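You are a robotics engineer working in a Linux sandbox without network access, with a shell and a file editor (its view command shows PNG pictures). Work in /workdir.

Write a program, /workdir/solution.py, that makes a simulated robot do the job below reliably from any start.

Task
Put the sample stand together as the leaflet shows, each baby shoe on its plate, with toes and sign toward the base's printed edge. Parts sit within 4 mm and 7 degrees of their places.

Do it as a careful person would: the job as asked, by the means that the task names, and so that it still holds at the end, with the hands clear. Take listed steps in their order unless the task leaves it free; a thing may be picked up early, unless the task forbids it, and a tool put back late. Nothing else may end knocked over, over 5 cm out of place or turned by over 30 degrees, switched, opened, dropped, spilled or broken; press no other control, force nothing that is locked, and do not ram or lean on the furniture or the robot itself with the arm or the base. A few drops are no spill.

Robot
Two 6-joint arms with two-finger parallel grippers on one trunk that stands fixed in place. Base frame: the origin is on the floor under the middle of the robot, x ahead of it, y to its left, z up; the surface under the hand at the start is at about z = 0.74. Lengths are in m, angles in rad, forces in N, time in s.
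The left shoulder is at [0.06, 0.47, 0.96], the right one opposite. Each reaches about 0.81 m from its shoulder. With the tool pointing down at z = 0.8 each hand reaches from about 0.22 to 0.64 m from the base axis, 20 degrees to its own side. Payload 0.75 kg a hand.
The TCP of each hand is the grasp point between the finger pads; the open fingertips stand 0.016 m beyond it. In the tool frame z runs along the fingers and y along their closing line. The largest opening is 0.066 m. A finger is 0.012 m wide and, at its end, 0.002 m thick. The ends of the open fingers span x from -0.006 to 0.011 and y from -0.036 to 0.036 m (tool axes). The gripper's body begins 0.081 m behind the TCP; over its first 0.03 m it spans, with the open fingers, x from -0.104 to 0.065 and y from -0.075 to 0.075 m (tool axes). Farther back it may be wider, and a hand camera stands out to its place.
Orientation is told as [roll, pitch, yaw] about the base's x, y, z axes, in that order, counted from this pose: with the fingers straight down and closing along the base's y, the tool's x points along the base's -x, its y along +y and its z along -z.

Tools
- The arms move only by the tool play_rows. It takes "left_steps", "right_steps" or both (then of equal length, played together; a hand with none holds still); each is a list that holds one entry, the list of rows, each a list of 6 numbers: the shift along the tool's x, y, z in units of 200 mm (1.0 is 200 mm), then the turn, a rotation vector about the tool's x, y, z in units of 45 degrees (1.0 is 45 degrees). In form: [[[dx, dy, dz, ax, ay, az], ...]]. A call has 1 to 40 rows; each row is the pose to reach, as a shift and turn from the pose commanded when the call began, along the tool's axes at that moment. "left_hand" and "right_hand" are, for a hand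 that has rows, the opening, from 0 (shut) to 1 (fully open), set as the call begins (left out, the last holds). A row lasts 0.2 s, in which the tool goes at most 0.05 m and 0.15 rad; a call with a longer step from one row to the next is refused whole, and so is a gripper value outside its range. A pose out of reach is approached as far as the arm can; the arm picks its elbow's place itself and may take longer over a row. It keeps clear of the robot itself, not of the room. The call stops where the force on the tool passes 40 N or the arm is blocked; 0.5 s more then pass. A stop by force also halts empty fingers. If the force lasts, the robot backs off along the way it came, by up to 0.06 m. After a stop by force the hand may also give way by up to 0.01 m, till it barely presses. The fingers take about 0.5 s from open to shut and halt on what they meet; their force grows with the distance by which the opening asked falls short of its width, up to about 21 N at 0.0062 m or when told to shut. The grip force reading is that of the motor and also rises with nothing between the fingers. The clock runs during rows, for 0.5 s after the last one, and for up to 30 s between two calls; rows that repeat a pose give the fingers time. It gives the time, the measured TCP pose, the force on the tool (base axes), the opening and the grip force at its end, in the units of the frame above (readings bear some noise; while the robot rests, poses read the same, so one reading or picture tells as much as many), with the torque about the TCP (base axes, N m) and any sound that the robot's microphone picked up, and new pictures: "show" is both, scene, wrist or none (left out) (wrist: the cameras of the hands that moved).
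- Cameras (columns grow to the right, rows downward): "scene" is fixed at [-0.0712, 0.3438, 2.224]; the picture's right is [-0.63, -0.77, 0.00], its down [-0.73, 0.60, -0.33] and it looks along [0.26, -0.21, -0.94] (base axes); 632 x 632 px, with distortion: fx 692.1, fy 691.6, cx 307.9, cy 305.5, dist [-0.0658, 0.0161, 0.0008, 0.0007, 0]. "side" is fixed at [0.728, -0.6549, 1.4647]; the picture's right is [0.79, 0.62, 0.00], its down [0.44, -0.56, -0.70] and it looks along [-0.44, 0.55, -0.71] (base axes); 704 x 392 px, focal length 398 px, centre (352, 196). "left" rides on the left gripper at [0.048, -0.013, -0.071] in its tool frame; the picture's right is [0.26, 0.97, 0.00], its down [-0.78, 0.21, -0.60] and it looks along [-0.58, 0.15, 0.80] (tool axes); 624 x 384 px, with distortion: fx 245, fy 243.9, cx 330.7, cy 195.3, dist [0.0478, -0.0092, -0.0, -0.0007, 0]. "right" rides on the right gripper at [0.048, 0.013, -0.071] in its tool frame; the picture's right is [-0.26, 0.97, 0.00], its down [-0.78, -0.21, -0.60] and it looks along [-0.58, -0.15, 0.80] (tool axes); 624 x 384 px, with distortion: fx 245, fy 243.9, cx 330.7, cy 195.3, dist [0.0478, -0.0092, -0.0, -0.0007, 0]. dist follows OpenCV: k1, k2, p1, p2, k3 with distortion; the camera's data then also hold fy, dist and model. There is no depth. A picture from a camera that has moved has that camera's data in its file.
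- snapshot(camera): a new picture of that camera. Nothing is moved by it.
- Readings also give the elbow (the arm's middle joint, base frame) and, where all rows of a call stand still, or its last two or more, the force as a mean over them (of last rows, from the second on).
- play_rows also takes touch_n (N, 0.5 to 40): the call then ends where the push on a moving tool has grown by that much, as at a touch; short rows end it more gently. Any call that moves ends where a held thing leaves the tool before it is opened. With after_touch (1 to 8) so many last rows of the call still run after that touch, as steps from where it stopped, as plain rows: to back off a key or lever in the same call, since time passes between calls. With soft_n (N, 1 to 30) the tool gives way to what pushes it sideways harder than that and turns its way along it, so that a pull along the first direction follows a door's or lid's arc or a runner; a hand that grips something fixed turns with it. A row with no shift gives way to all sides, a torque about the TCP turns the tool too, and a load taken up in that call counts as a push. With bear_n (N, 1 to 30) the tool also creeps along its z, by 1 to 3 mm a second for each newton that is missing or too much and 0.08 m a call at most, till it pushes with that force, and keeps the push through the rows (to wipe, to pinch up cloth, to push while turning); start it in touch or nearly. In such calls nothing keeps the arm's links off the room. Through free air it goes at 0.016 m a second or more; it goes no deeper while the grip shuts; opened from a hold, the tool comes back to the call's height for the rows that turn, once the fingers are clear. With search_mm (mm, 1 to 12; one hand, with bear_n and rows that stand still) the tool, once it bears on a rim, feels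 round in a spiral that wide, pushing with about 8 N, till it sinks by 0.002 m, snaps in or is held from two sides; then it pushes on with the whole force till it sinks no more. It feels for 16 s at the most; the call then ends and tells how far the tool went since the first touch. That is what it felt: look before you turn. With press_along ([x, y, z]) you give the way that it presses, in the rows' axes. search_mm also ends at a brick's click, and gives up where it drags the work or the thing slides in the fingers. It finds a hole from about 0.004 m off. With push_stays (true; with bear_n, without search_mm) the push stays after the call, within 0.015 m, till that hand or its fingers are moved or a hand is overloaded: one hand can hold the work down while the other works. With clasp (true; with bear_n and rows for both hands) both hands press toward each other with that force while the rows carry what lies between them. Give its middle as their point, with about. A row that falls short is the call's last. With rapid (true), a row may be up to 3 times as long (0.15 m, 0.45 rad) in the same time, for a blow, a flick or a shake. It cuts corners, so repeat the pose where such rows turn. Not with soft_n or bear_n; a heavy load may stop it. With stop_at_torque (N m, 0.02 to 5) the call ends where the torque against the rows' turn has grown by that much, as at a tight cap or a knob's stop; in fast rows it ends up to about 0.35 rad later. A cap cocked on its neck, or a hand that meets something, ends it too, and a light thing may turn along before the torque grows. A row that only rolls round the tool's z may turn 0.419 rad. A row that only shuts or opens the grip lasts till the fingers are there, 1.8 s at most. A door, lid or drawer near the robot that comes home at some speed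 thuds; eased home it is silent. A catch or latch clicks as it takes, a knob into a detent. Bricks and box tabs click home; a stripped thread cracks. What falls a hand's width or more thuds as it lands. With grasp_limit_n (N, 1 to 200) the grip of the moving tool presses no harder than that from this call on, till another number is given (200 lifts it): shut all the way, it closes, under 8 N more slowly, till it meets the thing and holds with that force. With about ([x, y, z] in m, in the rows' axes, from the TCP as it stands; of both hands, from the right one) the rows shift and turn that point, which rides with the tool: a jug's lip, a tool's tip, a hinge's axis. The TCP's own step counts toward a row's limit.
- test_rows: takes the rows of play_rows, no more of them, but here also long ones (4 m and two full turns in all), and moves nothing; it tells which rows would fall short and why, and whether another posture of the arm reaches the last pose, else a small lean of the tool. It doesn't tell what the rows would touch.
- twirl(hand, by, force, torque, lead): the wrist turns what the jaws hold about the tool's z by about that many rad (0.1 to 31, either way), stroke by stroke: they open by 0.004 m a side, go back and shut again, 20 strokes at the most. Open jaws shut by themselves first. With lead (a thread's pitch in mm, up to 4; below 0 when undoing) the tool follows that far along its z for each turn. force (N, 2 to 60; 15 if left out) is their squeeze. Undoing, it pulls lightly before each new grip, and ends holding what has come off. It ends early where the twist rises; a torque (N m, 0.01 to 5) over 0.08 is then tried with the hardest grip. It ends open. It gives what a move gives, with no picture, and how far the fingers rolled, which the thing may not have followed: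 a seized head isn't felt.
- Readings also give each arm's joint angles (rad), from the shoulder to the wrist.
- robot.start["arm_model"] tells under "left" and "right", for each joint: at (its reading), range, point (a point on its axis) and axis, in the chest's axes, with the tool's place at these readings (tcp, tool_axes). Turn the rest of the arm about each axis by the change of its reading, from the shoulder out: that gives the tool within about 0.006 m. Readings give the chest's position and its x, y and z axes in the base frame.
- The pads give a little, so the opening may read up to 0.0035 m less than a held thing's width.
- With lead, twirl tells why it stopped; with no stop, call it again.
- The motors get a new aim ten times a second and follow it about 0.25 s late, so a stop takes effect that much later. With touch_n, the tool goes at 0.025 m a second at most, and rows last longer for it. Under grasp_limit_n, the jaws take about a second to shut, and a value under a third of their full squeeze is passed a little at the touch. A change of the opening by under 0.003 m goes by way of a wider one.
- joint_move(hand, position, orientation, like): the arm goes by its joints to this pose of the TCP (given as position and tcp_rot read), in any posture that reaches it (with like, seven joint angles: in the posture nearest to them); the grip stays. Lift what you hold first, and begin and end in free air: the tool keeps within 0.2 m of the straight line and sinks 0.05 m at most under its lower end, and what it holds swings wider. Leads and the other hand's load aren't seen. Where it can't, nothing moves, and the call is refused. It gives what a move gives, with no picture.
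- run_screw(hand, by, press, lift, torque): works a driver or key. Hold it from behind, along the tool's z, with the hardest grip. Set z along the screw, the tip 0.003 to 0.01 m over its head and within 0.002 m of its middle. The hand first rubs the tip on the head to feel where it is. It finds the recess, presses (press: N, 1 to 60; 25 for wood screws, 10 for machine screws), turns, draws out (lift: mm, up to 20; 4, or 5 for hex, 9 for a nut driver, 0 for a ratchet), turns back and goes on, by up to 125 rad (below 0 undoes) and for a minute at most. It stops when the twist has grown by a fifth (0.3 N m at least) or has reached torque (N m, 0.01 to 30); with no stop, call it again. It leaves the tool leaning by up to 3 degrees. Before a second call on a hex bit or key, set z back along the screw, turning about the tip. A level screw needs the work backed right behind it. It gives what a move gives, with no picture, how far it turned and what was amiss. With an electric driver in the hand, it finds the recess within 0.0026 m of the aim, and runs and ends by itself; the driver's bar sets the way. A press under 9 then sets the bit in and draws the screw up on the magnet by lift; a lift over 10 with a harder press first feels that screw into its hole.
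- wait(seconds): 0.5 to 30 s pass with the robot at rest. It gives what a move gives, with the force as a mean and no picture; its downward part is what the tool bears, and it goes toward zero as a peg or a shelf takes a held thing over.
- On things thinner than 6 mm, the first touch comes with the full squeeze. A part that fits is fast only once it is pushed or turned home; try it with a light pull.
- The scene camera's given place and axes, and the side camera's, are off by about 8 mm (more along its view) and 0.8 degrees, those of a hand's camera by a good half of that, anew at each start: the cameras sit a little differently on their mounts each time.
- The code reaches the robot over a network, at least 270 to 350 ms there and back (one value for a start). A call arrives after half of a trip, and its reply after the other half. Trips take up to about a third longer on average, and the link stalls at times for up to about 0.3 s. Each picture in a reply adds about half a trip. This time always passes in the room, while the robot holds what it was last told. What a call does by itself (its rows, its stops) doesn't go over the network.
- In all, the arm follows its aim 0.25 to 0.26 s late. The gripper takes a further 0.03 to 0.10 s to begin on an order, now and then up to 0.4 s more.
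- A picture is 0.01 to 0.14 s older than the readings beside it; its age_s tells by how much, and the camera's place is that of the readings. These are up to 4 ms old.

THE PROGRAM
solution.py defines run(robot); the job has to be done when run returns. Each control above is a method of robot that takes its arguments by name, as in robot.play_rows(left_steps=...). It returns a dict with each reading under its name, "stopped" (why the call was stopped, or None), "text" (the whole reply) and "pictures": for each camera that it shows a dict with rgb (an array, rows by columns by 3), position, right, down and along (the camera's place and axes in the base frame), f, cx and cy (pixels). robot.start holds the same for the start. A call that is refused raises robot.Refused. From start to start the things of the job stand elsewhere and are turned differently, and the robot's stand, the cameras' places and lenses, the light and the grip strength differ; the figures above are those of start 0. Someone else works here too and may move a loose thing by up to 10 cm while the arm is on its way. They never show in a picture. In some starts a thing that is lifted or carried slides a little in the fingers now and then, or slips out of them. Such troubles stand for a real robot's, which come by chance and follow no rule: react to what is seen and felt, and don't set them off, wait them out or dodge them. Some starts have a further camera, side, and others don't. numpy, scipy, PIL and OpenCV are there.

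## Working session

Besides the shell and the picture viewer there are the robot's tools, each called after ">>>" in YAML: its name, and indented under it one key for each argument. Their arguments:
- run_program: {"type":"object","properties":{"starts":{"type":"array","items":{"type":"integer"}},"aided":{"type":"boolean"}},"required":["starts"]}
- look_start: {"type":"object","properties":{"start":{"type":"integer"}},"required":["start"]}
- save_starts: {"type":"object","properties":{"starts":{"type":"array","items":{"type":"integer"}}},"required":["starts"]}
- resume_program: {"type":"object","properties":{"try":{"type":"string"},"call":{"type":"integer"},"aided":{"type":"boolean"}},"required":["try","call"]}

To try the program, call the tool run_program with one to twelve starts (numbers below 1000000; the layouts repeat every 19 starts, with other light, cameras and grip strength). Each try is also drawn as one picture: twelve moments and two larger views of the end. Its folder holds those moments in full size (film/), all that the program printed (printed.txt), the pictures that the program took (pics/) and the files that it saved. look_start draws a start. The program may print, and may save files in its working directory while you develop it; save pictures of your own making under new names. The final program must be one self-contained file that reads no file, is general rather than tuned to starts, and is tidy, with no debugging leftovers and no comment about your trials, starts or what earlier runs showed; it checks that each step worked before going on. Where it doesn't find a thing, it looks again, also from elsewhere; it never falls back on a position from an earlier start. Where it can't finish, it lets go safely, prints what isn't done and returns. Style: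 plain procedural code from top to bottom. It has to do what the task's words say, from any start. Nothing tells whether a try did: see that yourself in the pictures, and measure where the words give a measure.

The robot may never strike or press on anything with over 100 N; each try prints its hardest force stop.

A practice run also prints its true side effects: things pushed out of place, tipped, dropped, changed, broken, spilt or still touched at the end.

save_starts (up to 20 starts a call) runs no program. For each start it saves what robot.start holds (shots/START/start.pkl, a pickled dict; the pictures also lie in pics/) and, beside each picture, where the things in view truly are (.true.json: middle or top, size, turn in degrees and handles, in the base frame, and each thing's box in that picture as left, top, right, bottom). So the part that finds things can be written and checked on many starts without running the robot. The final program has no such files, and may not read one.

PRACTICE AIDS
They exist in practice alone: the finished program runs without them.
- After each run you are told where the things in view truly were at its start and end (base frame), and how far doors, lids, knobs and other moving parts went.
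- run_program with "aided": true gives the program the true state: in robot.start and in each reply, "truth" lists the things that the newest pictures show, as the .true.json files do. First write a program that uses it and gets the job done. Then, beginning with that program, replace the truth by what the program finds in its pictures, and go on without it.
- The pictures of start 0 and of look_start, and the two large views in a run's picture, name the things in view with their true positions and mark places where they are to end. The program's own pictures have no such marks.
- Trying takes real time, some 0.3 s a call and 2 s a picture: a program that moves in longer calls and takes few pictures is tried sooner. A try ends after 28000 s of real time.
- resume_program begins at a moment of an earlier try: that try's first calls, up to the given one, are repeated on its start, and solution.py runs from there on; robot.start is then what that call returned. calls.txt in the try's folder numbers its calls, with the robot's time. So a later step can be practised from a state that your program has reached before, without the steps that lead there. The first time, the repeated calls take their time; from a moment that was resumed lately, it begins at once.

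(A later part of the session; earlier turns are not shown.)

```bash
cd /workdir; cat src/e_find.py src/f_motion.py
```

```text
# ---------------------------------------------------------------- finding things

TABLE_AREA = np.array([(0.19, -0.62), (0.93, 1.0)])
UPRIGHT = [np.eye(4)]


def add_thing(name, kind):
    thing = WORLD.things[name] = add_node(name, None, np.eye(4), spread(1e-3, 1e-3))
    thing.kind, thing.shape, thing.known, thing.placed = kind, SHAPES[kind], False, False
    return thing


def middle(thing):
    return apply(where(thing), (thing.shape.low + thing.shape.high)[None] / 2)[0]


def known_depths(view, eye, colour):
    """For each pixel, how far one sees past the known things; nowhere past those of this colour."""
    rays = view.camera.rays @ eye[:3, :3].T
    depth = np.full(len(rays), 9.0)
    for thing in WORLD.things.values():
        if thing.known and thing.kind != "leaflet":
            frame, bounds = inverse(where(thing)), np.array([(thing.shape.low, thing.shape.high)])
            start, ways = apply(frame, eye[None, :3, 3])[0], rays @ frame[:3, :3].T
            near = np.flatnonzero(enter_boxes(bounds, start, ways, 0.003) < 9)
            enter = enter_boxes(thing.shape.boxes, start, ways[near], 0.003)
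            depth[near] = np.minimum(depth[near], np.where((enter < 9) & (thing.shape.colour == colour), 0, enter))
    return cv2.resize(depth.reshape(view.camera.grid).astype(np.float32), None, fx=COARSE, fy=COARSE)


def colour_evidence(views, colour):
    return [(view, view_pose(view), likeness(smooth(view) ** (1 / GAMMA), view.camera, colour).astype(np.float32),
             known_depths(view, view_pose(view), colour)) for view in views]


def colour_layer(evidence, points):
    """How far the views agree that these points have the colour."""
    total, weight = 0.003, 0.01
    for view, eye, like, depth in evidence:
        seen = apply(inverse(eye), points)
        pixels, distance = project(view.camera, seen), np.linalg.norm(seen, axis=-1)
        clear = (seen[..., 2] > 0.03) & (pixels > 1).all(-1) & (pixels < view.camera.size - 2).all(-1)
        clear &= (sample(view.hidden, pixels) < 0.1) & (sample(depth, pixels) > distance - 0.006)
        share = clear * np.minimum(1, (0.3 / distance) ** 2)
        total, weight = total + share * sample(like, pixels), weight + share
    return (total / weight).astype(np.float32)


def likely_places(shape, rest, evidence, area, count):
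    """Poses at which a shape, resting like this on the table, best fills a patch of its colour."""
    corners = apply(rest, shape.corners)
    radius, foot, top = np.hypot(*corners[:, :2].T).max(), max(corners[:, 2].min(), 0), corners[:, 2].max()
    cell = 0.008 if radius > 0.15 else 0.004
    xs, ys = [np.arange(low - radius - 0.02, high + radius + 0.02, cell) for low, high in area.T]
    half = int(radius / cell) + 5
    heights = list(foot + (top - foot) * np.array([0.1, 0.37, 0.63, 0.9] if top - foot > 0.04 else [0.7]))
    heights += [top + 0.015] * int(top - foot > 0.04)
    layers = [colour_layer(evidence, np.stack(np.meshgrid(xs, ys, [TABLE + z]), -1)[:, :, 0]) for z in heights]
    patch = np.stack(np.meshgrid(*[np.arange(-half, half + 1) * cell] * 2, [0.0]), -1)[:, :, 0]
    cuts = []
    for z in heights:
        local = apply(inverse(rest), patch + Z * min(z, top - 0.003))
        inside = np.min([(local @ p[:, :3].T + p[:, 3]).max(-1) for p in shape.planes], 0) < cell / 2
        cuts.append(inside.astype(np.float32))
    yaws, scores = np.arange(0, 360, 10 if radius > 0.03 else 30), []
    for yaw in yaws:
        spin, score = cv2.getRotationMatrix2D((half, half), -float(yaw), 1), 0
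        for z, layer, cut in zip(heights, layers, cuts):
            inside = cv2.warpAffine(cut, spin, cut.shape)
            ring = cv2.dilate(inside, np.ones((9, 9))) - cv2.dilate(inside, np.ones((3, 3)))
            kernel = -inside / (inside.sum() + 1e-6) / 2 if z > top else inside / (inside.sum() + 1e-6) - ring / (ring.sum() + 1e-6)
            score = score + cv2.filter2D(layer, -1, kernel)
        scores.append(score / min(len(heights), 4))
    scores = np.array(scores)
    scores[:, (ys < area[0, 1]) | (ys > area[1, 1])] = scores[:, :, (xs < area[0, 0]) | (xs > area[1, 0])] = 0
    places, gap = [], int(np.clip(radius * 0.4, 0.02, 0.06) / cell)
    for _ in range(count):
        k, row, column = np.unravel_index(scores.argmax(), scores.shape)
        if scores[k, row, column] < 0.12:
            break
        places.append((scores[k, row, column], shift(xs[column], ys[row], TABLE) @ turn(Z, np.radians(yaws[k])), rest))
        scores[:, max(row - gap, 0):row + gap + 1, max(column - gap, 0):column + gap + 1] = 0
    return places


def remember():
    return WORLD.cov.copy(), [(n, n.parent, (n.error if n.side else n.local).copy(), n.side and n.q) for n in WORLD.nodes]


def recall(memory):
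    WORLD.cov = memory[0].copy()
    for node, parent, value, q in memory[1]:
        node.parent = parent
        if node.side:
            node.error, node.q = value.copy(), q
        else:
            node.local = value.copy()


def track_in(views, thing):
    """Measure a thing in earlier views. Gives how well it fits them, from 0 to 1."""
    now = {arm.side: arm.q for arm in WORLD.arms.values()}
    fitted, size = 0.0, 4.0
    for view in views:
        set_joints(view.camera.parent, view.q)
        seen = track(view, thing)
        if seen is not None:
            share = min(thing.fit.size, 40)
            fitted, size = fitted + share * thing.fit.support * (1 if seen else 0.5), size + share
    for side, q in now.items():
        set_joints(WORLD.arms[side], q)
    return fitted / size


def best_views(views, shape, place, count):
    """The views that show most of a shape at this place."""
    worth = []
    for view in views:
        points = apply(inverse(view_pose(view)) @ place, shape.edges[::7, :3])
        clear = in_frame(view.camera, points) & (sample(view.hidden, project(view.camera, points)[None])[0] < 0.1)
        worth.append(clear.mean() ** 2 / np.linalg.norm(points.mean(0)))
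    return [views[k] for k in np.argsort(worth)[::-1][:count] if worth[k] > 0.15]


def locate(thing, views, area=TABLE_AREA, rests=UPRIGHT):
    """Search views for a thing and take in the best place that holds up. False if none does."""
    thing.known = False
    evidence = colour_evidence(views, thing.shape.colour)
    places = [p for rest in rests for p in likely_places(thing.shape, rest, evidence, area, 3)]
    places = sorted(places, key=lambda p: -p[0])[:3 + len(rests)]
    before, best = remember(), (NEEDED_SUPPORT[thing.shape.colour] + 0.08, None)
    for score, spot, rest in places:
        chosen = best_views(views, thing.shape, spot @ rest, 3)
        square = thing.kind in POST_LENGTH and rest is UPRIGHT[0]
        for spin in (0, np.pi / 4) if square else (0, np.pi / 3, -np.pi / 3) if thing.kind == "sign post" else (0, np.pi):
            relocate(thing, None, spot @ turn(Z, spin) @ rest, spread(0, 0))
            level = (0.002, 0.003 if thing.kind in POST_LENGTH or thing.kind == "sign" else 0.0003) if rest is UPRIGHT[0] else (0.1, 0.008)
            swing, slide = 0.3 if "post" in thing.kind else 0.08, 0.012 if thing.shape.colour == "white" else 0.005
            loosen(thing, spread((level[0], level[0], swing), (slide, slide, level[1])), inverse(rest))
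            support = track_in(chosen, thing) + 0.3 * (score - places[0][0])
            if support > best[0]:
                best = support, remember()
            recall(before)
    thing.support = best[0]
    if best[1]:
        recall(best[1])
        thing.known = True
    return thing.known


# ---------------------------------------------------------------- moving the arms
# The joints are soft and stick, so each is aimed past its goal by the lag that it has
# shown in that direction. The shoulder's lag grows with the reach.

OPENING = 0.066
JOINT_LAG = np.array([(-0.002, -0.027, -0.015, -0.003, -0.004, -0.0035), (0.002, -0.003, 0.0005, 0.003, 0.004, 0.0035)])


class Trouble(Exception):
    """A step didn't work."""


def read_pose(reply, side):
    return pose(Rotation.from_euler("xyz", reply[side + "_tcp_rot"]).as_matrix(), reply[side + "_position"]) @ TOOL_DOWN


def note(reply):
    for side, arm in WORLD.arms.items():
        set_joints(arm, solve(side, read_pose(reply, side)))
        arm.width = reply[side + "_grip_width"]
    return reply


def true_joints(arm):
    return arm.q + joint_error(arm)


def lag_scale(arm, q):
    frames = links(arm.side, q)
    out = [np.hypot(*(frames[j][:2, 3] - SHOULDER[arm.side][:2])) for j in (2, 3, 6)]
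    return np.array([1, 0.25 + 0.75 * np.dot(out, (0.35, 0.5, 0.15)) / 0.35, 1, 1, 1, 1])


def play(arm, aims, **extra):
    """Send joint aims as rows, in as many calls as it takes."""
    poses = [arm.aim]
    for aim in aims:
        poses += list(straight(poses[-1], forward(arm.side, aim), 0.048, 0.14))
    for first in range(1, len(poses), 40):
        part, last = poses[first:first + 40], first + 40 >= len(poses)
        twists = [to_twist(inverse(arm.aim) @ p) for p in part]
        rows = [[*map(float, t[3:] / 0.2), *map(float, t[:3] / (np.pi / 4))] for t in twists]
        options = {key: value for key, value in extra.items() if last or key != "show"}
        reply = note(WORLD.robot.play_rows(**{arm.side + "_steps": [rows]}, **options))
        arm.aim = part[-1]
        if reply["stopped"]:
            arm.aim, arm.in_step = read_pose(reply, arm.side), False
            raise Trouble(f"the {arm.name} was stopped: {reply['stopped']}")
    return reply


def follow(arm, path, opening=None, rest=2, free=True, **extra):
    """Lead the arm through true joint angles. In free air, learn from where it arrives."""
    q, aims = arm.q, []
    lead = solve(arm.side, arm.aim) - q
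    way = np.zeros(6)
    for goal in np.asarray(path) - joint_error(arm):
        low, high = arm.lag * lag_scale(arm, goal)
        way = np.sign(goal - q) * (np.abs(goal - q) > 0.0003)
        idle = np.clip(lead, 0.8 * low + 0.2 * high, 0.2 * low + 0.8 * high)
        lead = np.where(way > 0, high, np.where(way < 0, low, idle))
        aims.append(goal + lead)
        q = np.where(way != 0, goal, q)
    if opening is not None:
        extra[arm.side + "_hand"] = float(np.clip(opening / OPENING, 0, 1))
    reply = play(arm, aims + aims[-1:] * rest, **extra)
    if free:
        miss = np.clip(goal - arm.q, -0.006, 0.006) / lag_scale(arm, goal)
        arm.lag += 0.25 * miss * (np.array([way < 0, way > 0]) + 0.3 * (way != 0))
        arm.lag[1] = np.maximum(arm.lag[1], arm.lag[0] + 0.4 * (JOINT_LAG[1] - JOINT_LAG[0]))
    return reply


def glide(arm, goals, step=0.01, **options):
    """Move the hand in straight lines through these poses."""
    poses = [where(arm)]
    for goal in goals:
        poses += list(straight(poses[-1], goal, step, min(0.1, step * 8)))
    path = solve(arm.side, np.array(poses[1:]))
    if joint_room(path).min() < -0.12:
        raise Trouble(f"the {arm.name} can't reach")
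    return follow(arm, path, **options)


def settle(arm, goal, point=0 * Z, within=0.0004, tries=5, **options):
    """Bring the hand to a pose, and go on correcting till a point of it is on the spot."""
    for _ in range(tries):
        glide(arm, [goal], **options)
        miss = apply(where(arm), point[None])[0] - apply(goal, point[None])[0]
        if np.hypot(*miss[:2]) < within and abs(miss[2]) < within * 2.5:
            break


def set_fingers(arm, opening, **extra):
    """Open or shut the fingers with the arm at ease."""
    aim = arm.q + arm.lag.mean(0) * lag_scale(arm, arm.q)
    return play(arm, [aim] * 5, **{arm.side + "_hand": float(np.clip(opening / OPENING, 0, 1))}, **extra)


def get_in_step(arm):
    """After a stop the robot's aim isn't known: give it one in absolute terms."""
    aim = forward(arm.side, arm.q + arm.lag.mean(0) * lag_scale(arm, arm.q))
    angles = Rotation.from_matrix((aim @ TOOL_DOWN)[:3, :3]).as_euler("xyz")
    note(WORLD.robot.joint_move(hand=arm.side, position=aim[:3, 3].tolist(), orientation=angles.tolist()))
    arm.aim, arm.in_step = aim, True
```

```bash
cd /workdir; cat src/g_room.py src/h_look.py
```

```text
# ---------------------------------------------------------------- keeping clear

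# Rows of z, radius, y and the xs of balls that fill one finger of the shut hand (mm).
FINGER_BALLS = np.array([(x, y, z, r) for z, r, y, xs in [
    (13.5, 2, 1.6, (0.3, 3.5, 6.8)), (7, 3, 3.3, (-1.7, 2.8, 7.3)), (-1, 4.2, 5.4, (-3.5, 2, 7.7)),
    (-10, 6, 8.2, (-5, 1.4, 7.8)), (-22, 8.2, 11.6, (-7.5, 8)), (-37, 11, 16, (-10, 8.5)),
    (-54, 12, 18, (-16, -1, 13)), (-72, 12, 19, (-21, -6, 9))] for x in xs]) / 1000
BODY_BALLS = np.array([(0, y, -104, 30) for y in (-52, -18, 18, 52)] + [
    (52, 10, -86, 25), (52, -10, -86, 25), (-78, 10, -110, 33), (-78, -10, -110, 33), (-45, 0, -118, 32),
    (35, 0, -115, 30), (0, 0, -145, 42), (0, 0, -195, 45)]) / 1000
PARKED = {"left": np.array([0.25, -0.5, 1.9, 0, 1.3, 0]), "right": np.array([-0.25, -0.5, 1.9, 0, 1.3, 0])}


def hand_balls(width):
    finger = FINGER_BALLS + (0, width / 2, 0, 0)
    return np.vstack([finger, finger * (1, -1, 1, 1), BODY_BALLS])


def skin(shape):
    """Small balls on a shape's edges."""
    points = shape.edges[:, :3]
    points = points[np.unique(np.floor(points / 0.012), axis=0, return_index=True)[1]]
    return np.c_[points, np.full(len(points), 0.002)]


def robot_balls(side, q, width, load=None):
    """Centres (one set for each posture) and radii of balls that cover an arm and its load."""
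    balls = hand_balls(width) if load is None else np.vstack([hand_balls(width), load])
    centres, radii = arm_balls(side, q)
    return np.concatenate([apply(forward(side, q), balls[:, :3]), centres[..., 2:13, :]], -2), np.r_[balls[:, 3], radii[2:13]]


def load_of(arm):
    held = [t for t in WORLD.things.values() if t.parent is arm]
    return np.c_[apply(held[0].local, skin(held[0].shape)[:, :3]), skin(held[0].shape)[:, 3]] if held else None


def obstacles(*left_out):
    """Boxes, with their frames, of the furniture and of all that is known and not in a hand."""
    found = [(PEDESTAL, np.eye(4))] + WORLD.unknown
    for thing in WORLD.things.values():
        if thing.known and not chain(thing)[-1].side and not any(thing is t for t in left_out):
            found.append((LEAFLET_STEPS if thing.kind == "leaflet" else thing.shape.boxes, where(thing)))
    return found


LEAFLET_STEPS = np.array([[(-0.22, -0.105 + 0.0965 * k / 6, 0), (0.22, 0.2, 0.275 * (k + 1) / 6)] for k in range(6)])


def box_gaps(points, boxes):
    beyond = np.maximum(boxes[:, 0] - points[..., None, :], points[..., None, :] - boxes[:, 1])
    return (np.linalg.norm(np.maximum(beyond, 0), axis=-1) + np.minimum(beyond.max(-1), 0)).min(-1)


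def clearance(centres, radii, blocks, table=True):
    """For each set of balls, the least gap to the blocks and the table, up to 0.06 m."""
    gaps = np.minimum(centres[..., 2] - radii - TABLE if table else 1 + 0 * centres[..., 2], 0.06)
    radii = np.broadcast_to(radii, gaps.shape)
    for boxes, frame in blocks:
        bounds = apply(frame, box(*np.array([boxes[:, 0].min(0), boxes[:, 1].max(0)]).T))
        near = centres[..., 2] - radii < bounds[:, 2].max() + 0.06
        for axis in (0, 1):
            near &= np.abs(centres[..., axis] - bounds[:, axis].mean()) - radii < np.ptp(bounds[:, axis]) / 2 + 0.06
        if near.any():
            gaps[near] = np.minimum(gaps[near], box_gaps(apply(inverse(frame), centres[near]), boxes) - radii[near])
    return gaps.min(-1)


def ball_gaps(centres, radii, others, other_radii):
    square = (centres**2).sum(-1)[..., None] + (others**2).sum(-1)[..., None, :] - 2 * centres @ np.swapaxes(others, -1, -2)
    return (np.sqrt(np.maximum(square, 0)) - radii[:, None] - other_radii).min((-1, -2))


def other_arm(arm):
    return WORLD.arms[SIDES[arm.side == "left"]]


def free_room(arm, q, width, blocks):
    """The clearance of an arm, with its load, in these postures."""
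    other = other_arm(arm)
    centres, radii = robot_balls(arm.side, q, width, load_of(arm))
    theirs = robot_balls(other.side, true_joints(other), other.width, load_of(other))
    gaps = clearance(centres, radii, blocks)
    if np.linalg.norm(centres[:, 0] - theirs[0][0], axis=-1).min() < 0.45:
        gaps = np.minimum(gaps, ball_gaps(centres, radii, *theirs))
    return gaps


def travel_length(side, a, b):
    ends = robot_balls(side, np.array([a, b]), 0.03)[0]
    return np.linalg.norm(ends[0] - ends[1], axis=-1).max() + 0.06 * np.abs(a - b).max()


def between(side, a, b, step):
    return np.linspace(a, b, int(travel_length(side, a, b) / step) + 2)[1:]


def plan_travel(arm, goal, width):
    """Postures to pass through on a clear way to the goal; it keeps wide of things where it can."""
    start, blocks = true_joints(arm), obstacles()
    ends = forward(arm.side, np.array([start, goal]))
    stops = [start, goal]
    for end in ends:
        inward = unit((SHOULDER[arm.side] - end[:3, 3]) * (1, 1, 0))
        stops += [solve(arm.side, pose(position=inward * back + Z * up) @ end)
                  for back, up in ((0, 0.04), (0, 0.09), (0.03, 0.15), (0.06, 0.22), (0.12, 0.28), (0.08, 0.06))]
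        stops += [solve(arm.side, end @ shift(z=-back)) for back in (0.05, 0.12)]
    for share in np.linspace(0, 1, 5):
        mean = start + (goal - start) * share
        stops += [np.r_[mean[0], lift, bend, 0, 1.3, mean[5]] for lift, bend in ((-0.3, 1.8), (0.1, 1.3), (-0.6, 1.9))]
    stops = np.array(stops)
    room = free_room(arm, stops, width, blocks)
    usable = np.r_[True, True, (room[2:] > 0.008) & (joint_room(stops[2:]) > 0)]
    stops, room = stops[usable], room[usable]
    balls = robot_balls(arm.side, stops, width)[0][:, ::4]
    cost = np.linalg.norm(balls[:, None] - balls, axis=-1).max(-1) + 0.06 * np.abs(stops[:, None] - stops).max(-1) + 0.03
    checked = set()
    while True:
        total, before = dijkstra(np.where(np.isfinite(cost), cost, 0), indices=1, return_predecessors=True)
        if not np.isfinite(total[0]):
            return None
        route = [0]
        while route[-1] != 1:
            route.append(before[route[-1]])
        legs = [leg for leg in zip(route, route[1:]) if frozenset(leg) not in checked]
        if not legs:
            return stops[route]
        for i, j in legs:
            checked.add(frozenset((i, j)))
            way = between(arm.side, stops[i], stops[j], 0.012)
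            gaps = free_room(arm, way, width, blocks)
            gone = np.linspace(0, 1, len(way) + 1)[1:] * len(way) * 0.012
            least = np.minimum(np.minimum(room[i] - 0.002 + 0.1 * gone, room[j] - 0.002 + 0.1 * (gone[-1] - gone)), 0.012)
            cost[i, j] = cost[j, i] = np.inf if (gaps < least).any() else cost[i, j] + 0.15 * np.sum((1 - gaps / 0.06) ** 2)


def travel(arm, goal, opening=None, **options):
    """Take the hand to a pose, or the arm to a posture, by a clear way."""
    goal = solve(arm.side, goal) if goal.ndim == 2 else goal
    route = plan_travel(arm, goal, max(arm.width, opening or 0))
    if route is None or joint_room(goal) < -0.12:
        raise Trouble(f"no clear way for the {arm.name}")
    path = [q for a, b in zip(route, route[1:]) for q in between(arm.side, a, b, 0.04)]
    if len(path) > 1:
        path = [(route[0] * 2 + path[0]) / 3] + path[:-1] + [(path[-2] + 2 * path[-1]) / 3, path[-1]]
    return follow(arm, path, opening, **options)


# ---------------------------------------------------------------- looking


def look(arm, reply=None):
    """Take a picture with a hand's camera and measure all that is known and near."""
    reply = reply or note(WORLD.robot.snapshot(camera=arm.side))
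    view = make_view(arm.camera, reply["pictures"][arm.side])
    WORLD.views = WORLD.views[-24:] + [view]
    near = []
    for thing in WORLD.things.values():
        thing.seen = None
        distance = np.linalg.norm(middle(thing) - where(arm.camera)[:3, 3])
        if thing.known and thing.kind not in ("block", "leaflet") and distance < (0.6 if thing.kind == "base" else 0.4):
            near.append((distance - (thing.kind == "base"), thing))
    for _, thing in sorted(near, key=lambda pair: pair[0]):
        thing.seen = track(view, thing)
        if thing.seen and thing.kind == "base":
            balance_white(view, thing)
    return view


def shows(arm, tcp, points, width):
    """For hand poses and points in the room: whether the camera would see them, and from how far."""
    seen = apply(inverse(tcp @ arm.camera.local), points)
    clear = in_frame(arm.camera, seen, 8)
    clear[clear] = ~behind_fingers(arm.camera.local, width, seen[clear], 0.002)
    return clear, np.linalg.norm(seen, axis=-1)


def choose_viewpoint(arm, points, distances, worth=1.0, avoid=()):
    """A posture from which the camera sees as many of the points as it can; None if there is none."""
    count = 1500
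    worth = np.broadcast_to(worth, len(points))
    targets = points[RANDOM.choice(len(points), count, p=worth / worth.sum())]
    tcp = turn(Z, RANDOM.uniform(-np.pi, np.pi, count)) @ turn(Y, RANDOM.normal(0.1, 0.5, count))
    tcp = tcp @ turn(X, RANDOM.normal(0, 0.3, count)) @ TOOL_DOWN
    sight = (tcp @ arm.camera.local)[:, :3, :3] @ unit(np.array([0, -0.35, 1]))
    tcp[:, :3, 3] = targets - sight * RANDOM.uniform(*distances, (count, 1)) - tcp[:, :3, :3] @ arm.camera.local[:3, 3]
    q = solve(arm.side, tcp)
    keep = np.flatnonzero((joint_room(q) > 0.1) & (sight[:, 2] < -0.35))[:250]
    if len(keep):
        keep = keep[free_room(arm, q[keep], arm.width, obstacles()) > 0.035]
    if not len(keep):
        return None
    q, tcp = q[keep], tcp[keep]
    clear, distance = shows(arm, tcp, points, arm.width)
    value = (clear * np.minimum(1, distances[1] / distance) ** 3) @ worth / worth.sum()
    value *= 1 - 0.04 * np.abs(q - true_joints(arm)).max(1)
    for earlier in avoid:
        value *= 1 - 0.6 * np.exp(-np.sum((q - earlier) ** 2, 1) / 0.8)
    return q[value.argmax()] if value.max() > 0 else None


def look_at(arm, points, distances, worth=1.0, avoid=()):
    q = choose_viewpoint(arm, points, distances, worth, avoid)
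    return None if q is None else look(arm, travel(arm, q, show="wrist", rest=3))


def table_points(area, step=0.04):
    return np.stack(np.meshgrid(*[np.arange(low, high, step) for low, high in area.T], [TABLE + 0.02]), -1).reshape(-1, 3)


def survey(area, count, arms):
    """Pictures that between them cover an area of the table."""
    points, views = table_points(area), []
    worth = np.ones(len(points))
    for arm in arms:
        reach = np.hypot(*(points - SHOULDER[arm.side])[:, :2].T)
        for _ in range(count):
            view = look_at(arm, points, (0.25, 0.42), worth * np.where(reach < 0.8, 1, 0.02),
                           [v.q for v in views if v.camera is arm.camera])
            if view:
                clear, distance = shows(arm, where(arm), points, arm.width)
                worth *= 1 - 0.7 * clear * np.minimum(1, 0.42 / distance) ** 3
                views.append(view)
        if len(arms) > 1:
            travel(arm, PARKED[arm.side])
    return views


def get_ready(robot):
    """Set up the filter, learn how each camera sits on its hand, and park the arms."""
    WORLD.robot, WORLD.cov, WORLD.nodes, WORLD.views = robot, np.zeros((0, 0)), [], []
    WORLD.arms, WORLD.cameras, WORLD.things = {}, {}, {}
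    WORLD.unknown = [(np.array([[(0.2, -1, 0), (2, 1.2, 0.93)], [(0.54, -0.6, 0), (2, 0.3, 1.01)]]), np.eye(4))]
    for side in SIDES:
        arm = WORLD.arms[side] = add_arm(side, solve(side, read_pose(robot.start, side)))
        arm.camera, arm.lag = add_camera(side, robot.start["pictures"][side], arm), JOINT_LAG.copy()
        arm.width = robot.start[side + "_grip_width"]
    for side, arm in WORLD.arms.items():
        get_in_step(arm)
        glide(arm, [shift(z=max(1.06 - where(arm)[2, 3], 0.001)) @ where(arm)], 0.03)
        good = 0
        for k, opening in enumerate((0.035, OPENING) * 3):
            posture = PARKED[side] + (0, 0.3, -0.2, 0, -0.2 * (k // 2), 0.3 * (k // 2))
            good += track_fingers(arm, travel(arm, posture, opening, show="wrist", rest=5)["pictures"][side])
            if good >= 2 and opening == OPENING:
                break
        else:
            raise Trouble(f"the {side} camera doesn't show the fingers")


def find_everything():
    base = add_thing("base", "base")
    for name in ["sign", "block", "leaflet", "yellow shoe", "pink shoe", "blue shoe", "plate 1", "plate 2", "plate 3",
                 "long post", "medium post", "short post", "rack", "sign post"]:
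        add_thing(name, "plate" if "plate" in name else name)
    arms, views = list(WORLD.arms.values()), []
    for attempt in range(4):
        views += survey(TABLE_AREA + [(0.04, 0.1), (-0.08, -0.08)], 3 if attempt else 5, arms)
        if not base.known and locate(base, views):
            for arm in arms:
                views += look_over(arm, base, 3)
                travel(arm, PARKED[arm.side])
            for view in best_views(views, base.shape, where(base), len(views)):
                if track_in([view], base) > 0.3:
                    balance_white(view, base)
        for thing in WORLD.things.values():
            if base.known and not thing.known and thing.kind != "block" and locate(thing, views):
                track_in(best_views(views, thing.shape, where(thing), 6)[3:], thing)
                place_block(thing)
        if all(t.known for t in WORLD.things.values()):
            break
    WORLD.unknown = []
    return views


def look_over(arm, thing, count, distances=(0.2, 0.4)):
    views = []
    for _ in range(count):
        points = apply(where(thing), thing.shape.edges[::4, :3])
        views += filter(None, [look_at(arm, points, distances, avoid=[v.q for v in views])])
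    return views


def place_block(sign):
    """The block that the sign stands in is right under it."""
    if sign.kind == "sign" and where(sign)[2, 2] > 0.95:
        block = WORLD.things["block"]
        block.local, block.known = shift(z=TABLE - where(sign)[2, 3]) @ where(sign), True
```

```bash
cd /workdir; cat dev.py ex.py solution.py t1.py sh.py mont.py tr.py; ls runs/012_start9 runs/011_start16 shots; nproc
```

```text
import pickle,glob,time,sys
np.set_printoptions(precision=1,suppress=True,linewidth=170)
NM={'stand base':'base','shoe plate':'plate','purple sign':'sign','sign block':'block','post rack':'rack','yellow baby shoe':'yellow shoe','pink baby shoe':'pink shoe','light blue baby shoe':'blue shoe'}
U=np.array([57.3,57.3,57.3,1e3,1e3,1e3])
def tpose(t):
    n=NM.get(t['name'],t['name']); s=SHAPES[n]; c=(s.low+s.high)/2
    P=pose(position=t['centre'])@turn(Z,np.radians(t['yaw']))@pose(position=-c)
    if P[2,3]<.747: P[2,3]=.746 if n=='sign' else .745 if P[2,3]>.743 else .74
    return n,P
def overlay(view,fits,sc=2):
    im=cv2.resize((255*(view.rgb/255.)**.7).astype(np.uint8),None,fx=sc,fy=sc,interpolation=cv2.INTER_CUBIC)
    for f in fits:
        if f is None: continue
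        for u,w in zip(f.lines.pixels,f.worth):
            cv2.circle(im,tuple(int(x) for x in np.round(((u+.5)*sc-.5)*16)),14,(0,255,0) if w>.4 else (0,80,255) if w>.12 else (255,0,0),-1,cv2.LINE_AA,4)
    return im
def truth_of(th,T):
    c=middle(th); tt=[t for t in T if th.kind==NM.get(t['name'],t['name']) and 'size' in t]
    if not tt: return None
    t=min(tt,key=lambda t:np.linalg.norm(t['centre']-c)); R=where(th); yaw=np.degrees(np.arctan2(R[1,0],R[0,0]))
    m=90 if th.kind in POST_LENGTH else 180 if th.kind in('sign post','rack','block') else 360
    return (c-t['centre'])*1e3,(yaw-t['yaw']+m/2)%m-m/2,t
def tap(robot):
    """log all replies"""
    WORLD.log=[]; WORLD.truth={}
    def keep(r):
        for t in r.get('truth',[]):
            if 'size' in t: WORLD.truth[t['name'],tuple(t['centre'])]=t
    keep(robot.start)
    R=Bag(start=robot.start,Refused=robot.Refused)
    def wrap(n):
        def f(**k):
            r=getattr(robot,n)(**k); keep(r); WORLD.log.append((n,k,r)); return r
        return f
    for n in('play_rows','snapshot','joint_move','wait'): setattr(R,n,wrap(n))
    return R
import glob
for f in sorted(glob.glob('/workdir/src/[a-f]_*.py')): exec(compile(open(f).read(),f,'exec'))
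exec(open('/workdir/dev.py').read())
N=[0]
def begin(robot):
    WORLD.robot=robot; WORLD.cov=np.zeros((0,0)); WORLD.nodes=[]; WORLD.cameras={}; WORLD.arms={}; WORLD.things={}
    for h in SIDES:
        a=WORLD.arms[h]=add_arm(h,solve(h,read_pose(robot.start,h))); a.camera=add_camera(h,robot.start['pictures'][h],a); a.lag=JOINT_LAG.copy(); a.width=robot.start[h+'_grip_width']
        track_fingers(a,robot.start['pictures'][h])
    for h,a in WORLD.arms.items():
        get_in_step(a); r=glide(a,[shift(.33,.25 if h=='left' else -.4,1.06)@turn(Y,-.3)@TOOL_DOWN],.03,opening=.035,show='wrist'); track_fingers(a,r['pictures'][h])
    k=0
    for t in robot.start['truth']:
        if 'size' not in t or t['name']=='leaflet': continue
        n,P=tpose(t); key=n
        if n=='plate': key=n+str(k); k+=1
        th=WORLD.things[key]=add_node(key,None,P,spread((.002,.002,.02),(.003,.003,.0003))); th.shape=SHAPES[n]; th.known=True
def look(a,*show,tag=None):
    r=note(WORLD.robot.snapshot(camera=a.side)) if 0 else WORLD.robot.snapshot(camera=a.side)
    if a.side+'_position' in r: note(r)
    v=make_view(a.camera,r['pictures'][a.side]); F=[]; o=''
    for th in sorted(WORLD.things.values(),key=lambda t:np.linalg.norm(relative(t,v.camera)[:3,3])-(t.name=='base')):
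        if th.name in('block','leaflet') or np.linalg.norm(relative(th,v.camera)[:3,3])>.4: continue
        ok=track(v,th); F.append(th.fit)
        if th.name=='base' and ok: balance_white(v,th)
        if th in show:
            o+=f' {th.name} {ok}'+(f' {th.fit.support:.2f}' if th.fit else '')
            c=apply(where(th),(th.shape.low+th.shape.high)[None]/2)[0]
            tt=[t for t in r.get('truth',[]) if th.name.startswith(NM.get(t['name'],t['name'])) and 'size' in t]
            if tt: t=min(tt,key=lambda t:np.linalg.norm(t['centre']-c)); o+=f" true {t['centre']} {t['yaw']} {t['tilt']} est-true {(c-t['centre'])*1e3}"
    if tag: N[0]+=1; cv2.imwrite(f'o{N[0]:02d}_{tag}.png',overlay(v,F)[::-1,::-1,::-1]); print(N[0],tag,o)
def grasp_pose(P,z,yaw,pitch,y=0): return P@shift(y=y,z=z)@turn(Z,np.radians(yaw))@turn(Y,-np.radians(pitch))@TOOL_DOWN@shift(x=-.003,z=-.008)
def pick(a,th,G,op):
    glide(a,[shift(z=1.03-where(a)[2,3])@where(a),shift(z=1.03-(where(th)@G)[2,3])@where(th)@G],.03,opening=op); look(a,th)
    glide(a,[shift(z=.05)@where(th)@G],.02); look(a,th); settle(a,where(th)@G,tries=3,within=.0007); look(a,th,tag='at')
    set_fingers(a,0); print('width',a.width); attach(th,a); loosen(th,spread(.03,(.0003,.002,.0003)),inverse(th.local))
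    g=inverse(th.local); e=to_twist(inverse(G)@g); measure(-adjoint(inverse(g))[[0,2,4]]@sensitivity(th,a),-e[[0,2,4]],[.01,.01,.0005])
    glide(a,[shift(z=.03)@where(a)],.004); glide(a,[shift(z=1.03-where(a)[2,3])@where(a)],.02); look(a,th,tag='lift'); print('inhand',to_twist(inverse(G)@inverse(th.local))*U)
def insert(a,th,host,seat,depth,theta,sgn,e=.0015):
    E=lambda:where(host)@seat@shift(z=depth)
    off=lambda:to_twist(inverse(E())@where(th))*U
    def at(x,z,t): return E()@shift(x*sgn,x*sgn,z)@turn(unit(Y-X),t)@inverse(th.local)
    glide(a,[shift(z=1.05-at(0,0,0)[2,3])@at(0,0,0)],.03); look(a,th,host)
    glide(a,[shift(x=.03)@at(0,.03,0)],.02); loosen(th,spread((.003,.02,.003),(.0003,.0002,.001)),inverse(th.local)); look(a,th,host,tag='beside')
    for k in range(4):
        dip=.0113*np.sin(theta)
        glide(a,[at(-e,dip+.008,theta)]); look(a,th,host)
        settle(a,at(-e,dip+.002,theta),th.local[:3,3]); look(a,th,host,tag='hover'); print('hover',off(),np.sqrt(np.diag(doubt(th,host)))*U)
        settle(a,at(-e,dip+.002,theta),th.local[:3,3]); print('hover',off())
        glide(a,[at(-e,-.0005,theta)],.001,free=False); print('dip',off())
        glide(a,[at(.001,-.002,theta)],.0007,free=False); print('slide',off())
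        glide(a,[at(.0005,-.004,theta)],.001,free=False); print('sink',off())
        z=off()[5]; loosen(th,spread((.005,.02,.005),.0003),inverse(th.local)); look(a,th,host,tag='sink'); print('seen',off())
        if off()[5]<-2: break
    else: raise Trouble('miss')
    glide(a,[at(0,-.007,0)],.002,free=False); print('upright',off())
    glide(a,[at(0,-depth-.002,0)],.002,free=False); print('down',off()); loosen(th,spread((.005,.02,.005),.001),inverse(th.local)); look(a,th,host,tag='down'); print('seen',off())
    glide(a,[at(0,-depth-.004,0)],.002,free=False); print('press',off())
    set_fingers(a,a.width+.014); attach(th,host); loosen(th,spread(.03,(.0005,.0005,.002)))
    glide(a,[where(a)@shift(z=-.04)]); look(a,th,host,tag='free'); print('free',off())
import glob
for f in sorted(glob.glob('/workdir/src/[a-h]_*.py')): exec(compile(open(f).read(),f,'exec'))
exec(open('/workdir/dev.py').read())
def run(robot):
    t0=time.time(); robot=tap(robot)
    try:
        get_ready(robot); V=find_everything()
        o=''
        for th in WORLD.things.values():
            e=truth_of(th,WORLD.truth.values()) if th.known else None
            o+=f"{th.name} "+(f"{getattr(th,'support',0):.2f} " if th.known else 'MISSING ')+(f"{np.linalg.norm(e[0]):.0f}/{e[1]:.0f}; " if e else '; ')
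        print(o,len(V),time.time()-t0,time.process_time())
    finally: pickle.dump((robot.start,WORLD.log),open('log.pkl','wb'))
import pickle,glob,json,time,sys
from mont import *
from tr import truth
for f in sorted(glob.glob('src/[a-d]_*.py')): exec(compile(open(f).read(),f,'exec'))
np.set_printoptions(precision=1,suppress=True,linewidth=170)
NM={'stand base':'base','shoe plate':'plate','purple sign':'sign','sign block':'block','post rack':'rack','yellow baby shoe':'yellow shoe','pink baby shoe':'pink shoe','light blue baby shoe':'blue shoe'}
def tpose(t):
    n=NM.get(t['name'],t['name']); s=SHAPES[n]; c=(s.low+s.high)/2
    return n,pose(position=t['centre'])@turn(Z,np.radians(t['yaw']))@pose(position=-c)
def rq(r,h): return solve(h,pose(Rotation.from_euler('xyz',r[h+'_tcp_rot']).as_matrix(),r[h+'_position'])@TOOL_DOWN)
def overlay(view,fits,sc=2):
    im=cv2.resize((255*(view.rgb/255.)**.7).astype(np.uint8),None,fx=sc,fy=sc,interpolation=cv2.INTER_CUBIC)
    for f in fits:
        if f is None: continue
        for u,w,o in zip(f.lines.pixels,f.worth,f.lines.outer):
            cv2.circle(im,tuple(int(x) for x in np.round(((u+.5)*sc-.5)*16)),14,(0,255,0) if w>.4 else (0,80,255) if w>.12 else (255,0,0),-1,cv2.LINE_AA,4)
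    return im
def replay(s,verbose=False):
    o=pickle.load(open(f'd{s}.pkl','rb')); T={}
    for r in o:
        for t in r.get('truth',[]):
            if 'size' in t: T[t['name'],tuple(t['centre'])]=t
    WORLD.cov=np.zeros((0,0)); WORLD.nodes=[]; WORLD.cameras={}; WORLD.arms={}; WORLD.things={}
    for h in SIDES:
        r=[r for r in o if r['hand']==h and r['tag']=='finger']
        a=WORLD.arms[h]=add_arm(h,rq(r[0],h)); a.camera=add_camera(h,r[0]['pictures'][h],a)
        for k in (0,2): a.width=r[k][h+'_grip_width']; ok=track_fingers(a,r[k]['pictures'][h])
        print(h,ok,to_twist(inverse(r[0]['mount'])@a.camera.local)*[57.3,57.3,57.3,1e3,1e3,1e3],np.sqrt(np.diag(WORLD.cov)[a.camera.at])*[57.3,57.3,57.3,1e3,1e3,1e3])
    for t in T.values():
        n,P=tpose(t); k=n+str(len(WORLD.things)) if n=='plate' else n
        if 'post' in n and t['foot_top_z'][0]>.74: P[2,3]=.745
        else: P[2,3]=.746 if n=='sign' else .74
        th=WORLD.things[k]=add_node(k,None,P,spread((.002,.002,.03),(.004,.004,.0003))); th.shape=SHAPES[n]; th.known=True; th.true=P; th.log=[]
    V=[]
    for r in o:
        h=r['hand']
        if r['tag'] in('finger','') or h not in r['pictures']: continue
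        for k in SIDES: set_joints(WORLD.arms[k],rq(r,k)); WORLD.arms[k].width=r[k+'_grip_width']
        t0=time.time(); v=make_view(WORLD.cameras[h],r['pictures'][h]); F=[]; t1=time.time()
        for th in sorted(WORLD.things.values(),key=lambda t:np.linalg.norm(relative(t,v.camera)[:3,3])-(t.name=='base')):
            if th.name in('block','leaflet') or np.linalg.norm(relative(th,v.camera)[:3,3])>.45: continue
            ok=track(v,th); F.append(th.fit)
            if th.name=='base' and ok: balance_white(v,th)
            if ok is not None: th.log.append((ok,th.fit.support,th.fit.surprise,th.fit.size))
        v.fits=F; v.tag=r['tag']; v.pose=where(v.camera); v.placed={k:relative(t,v.camera) for k,t in WORLD.things.items()}; V.append(v)
    print('time',t1-t0,time.time()-t1)
    for th in WORLD.things.values():
        if th.log: L=np.array(th.log); print(f'{th.name:12}',to_twist(inverse(th.true)@where(th))[[2,3,4]]*[57.3,1e3,1e3],'ok',int(L[:,0].sum()),len(L),'sup',np.percentile(L[:,1]*100,[0,10,50,90]),'sur',np.percentile(L[:,2],[50,90,100]))
    return V
if __name__=='__main__':
    for s in map(int,sys.argv[1:]): V=replay(s)
    pick=lambda t,k:[v for v in V if v.tag==t][k]
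    sheet('a',[overlay(v,v.fits) for v in (pick('cal',2),pick('plate',3),pick('signpost',2),pick('rack',1),pick('shoe',1),pick('shoe',3))],2,.7)
from mont import *
import glob
o=pickle.load(open(glob.glob(f'runs/{sys.argv[1]}*/out.pkl')[0],'rb'))
L=[r for r in o if r.get('tag') and r.get('pictures')]
if len(sys.argv)>2: L=[L[int(k)] for k in sys.argv[2].split(',')]
sheet('a',[list(r['pictures'].values())[0]['rgb'] for r in L],3,.85 if len(L)>4 else 1,True,.8,[r['tag'] for r in L])
import pickle, cv2, numpy as np, sys
def load(s): return pickle.load(open(f'/workdir/shots/{s}/start.pkl','rb'))
def save(n,im): cv2.imwrite('/workdir/v/'+n+'.png', np.ascontiguousarray(im[...,::-1]))
if __name__=='__main__':
    d=load(0)
    for c,p in d['pictures'].items():
        save('s0_'+c, cv2.resize(p['rgb'],None,fx=2.5,fy=2.5,interpolation=cv2.INTER_CUBIC))
    for k in range(0,19,6):
        ims=[load(s)['pictures']['scene']['rgb'] for s in range(k,min(k+6,19))]
        while len(ims)<6: ims.append(ims[0]*0)
        save(f'sc{k}', np.vstack([np.hstack(ims[:3]),np.hstack(ims[3:])]))
def sheet(name,ims,cols=3,sc=1.0,flip=True,gamma=1.0,labels=None):
    o=[]
    for i,im in enumerate(ims):
        im=im[::-1,::-1] if flip else im
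        im=cv2.resize(im,None,fx=sc,fy=sc,interpolation=cv2.INTER_CUBIC)
        if gamma!=1: im=(255*(im/255.)**gamma).astype(np.uint8)
        im=np.ascontiguousarray(im)
        cv2.putText(im,str(i if labels is None else labels[i]),(5,20),0,0.7,(255,0,0),2)
        o.append(im)
    H=max(i.shape[0] for i in o); W=max(i.shape[1] for i in o)
    o=[np.pad(i,((0,H-i.shape[0]),(0,W-i.shape[1]),(0,0))) for i in o]
    while len(o)%cols: o.append(o[0]*0)
    save(name,np.vstack([np.hstack(o[k:k+cols]) for k in range(0,len(o),cols)]))
import json,glob,numpy as np
def truth(s):
    T={}
    for f in glob.glob(f'/workdir/shots/{s}/pics/*.true.json'):
        for t in json.load(open(f))['things']:
            T[(t['name'],tuple(t['centre']))]=t
    return list(T.values())
if __name__=='__main__':
    import collections
    D=collections.defaultdict(list)
    for s in range(19):
        for t in truth(s):
            if t['name']!='shoe strap': D[t['name']].append((s,t))
    for n,L in D.items():
        print(n, set(tuple(t['size']) for s,t in L), set(tuple(t['foot_top_z']) for s,t in L))
        print('   ', ' '.join('%d:(%.2f,%.2f,%d)'%(s,t['centre'][0],t['centre'][1],t['yaw']) for s,t in L))
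runs/011_start16:
calls.txt
film
film.png
o01_at.png
o02_lift.png
o03_beside.png
o04_hover.png
o05_sink.png
o06_down.png
o07_free.png
o08_at.png
o09_lift.png
o10_beside.png
o11_hover.png
o12_sink.png
o13_down.png
o14_free.png
o15_at.png
o16_lift.png
o17_beside.png
o18_hover.png
o19_sink.png
o20_hover.png
o21_sink.png
o22_hover.png
o23_sink.png
o24_hover.png
o25_sink.png
pics
printed.txt
solution.py

runs/012_start9:
calls.txt
film
film.png
log.pkl
pics
printed.txt
solution.py

shots:
0
1
10
11
12
13
14
15
16
17
18
2
3
4
5
6
7
8
9
2
```

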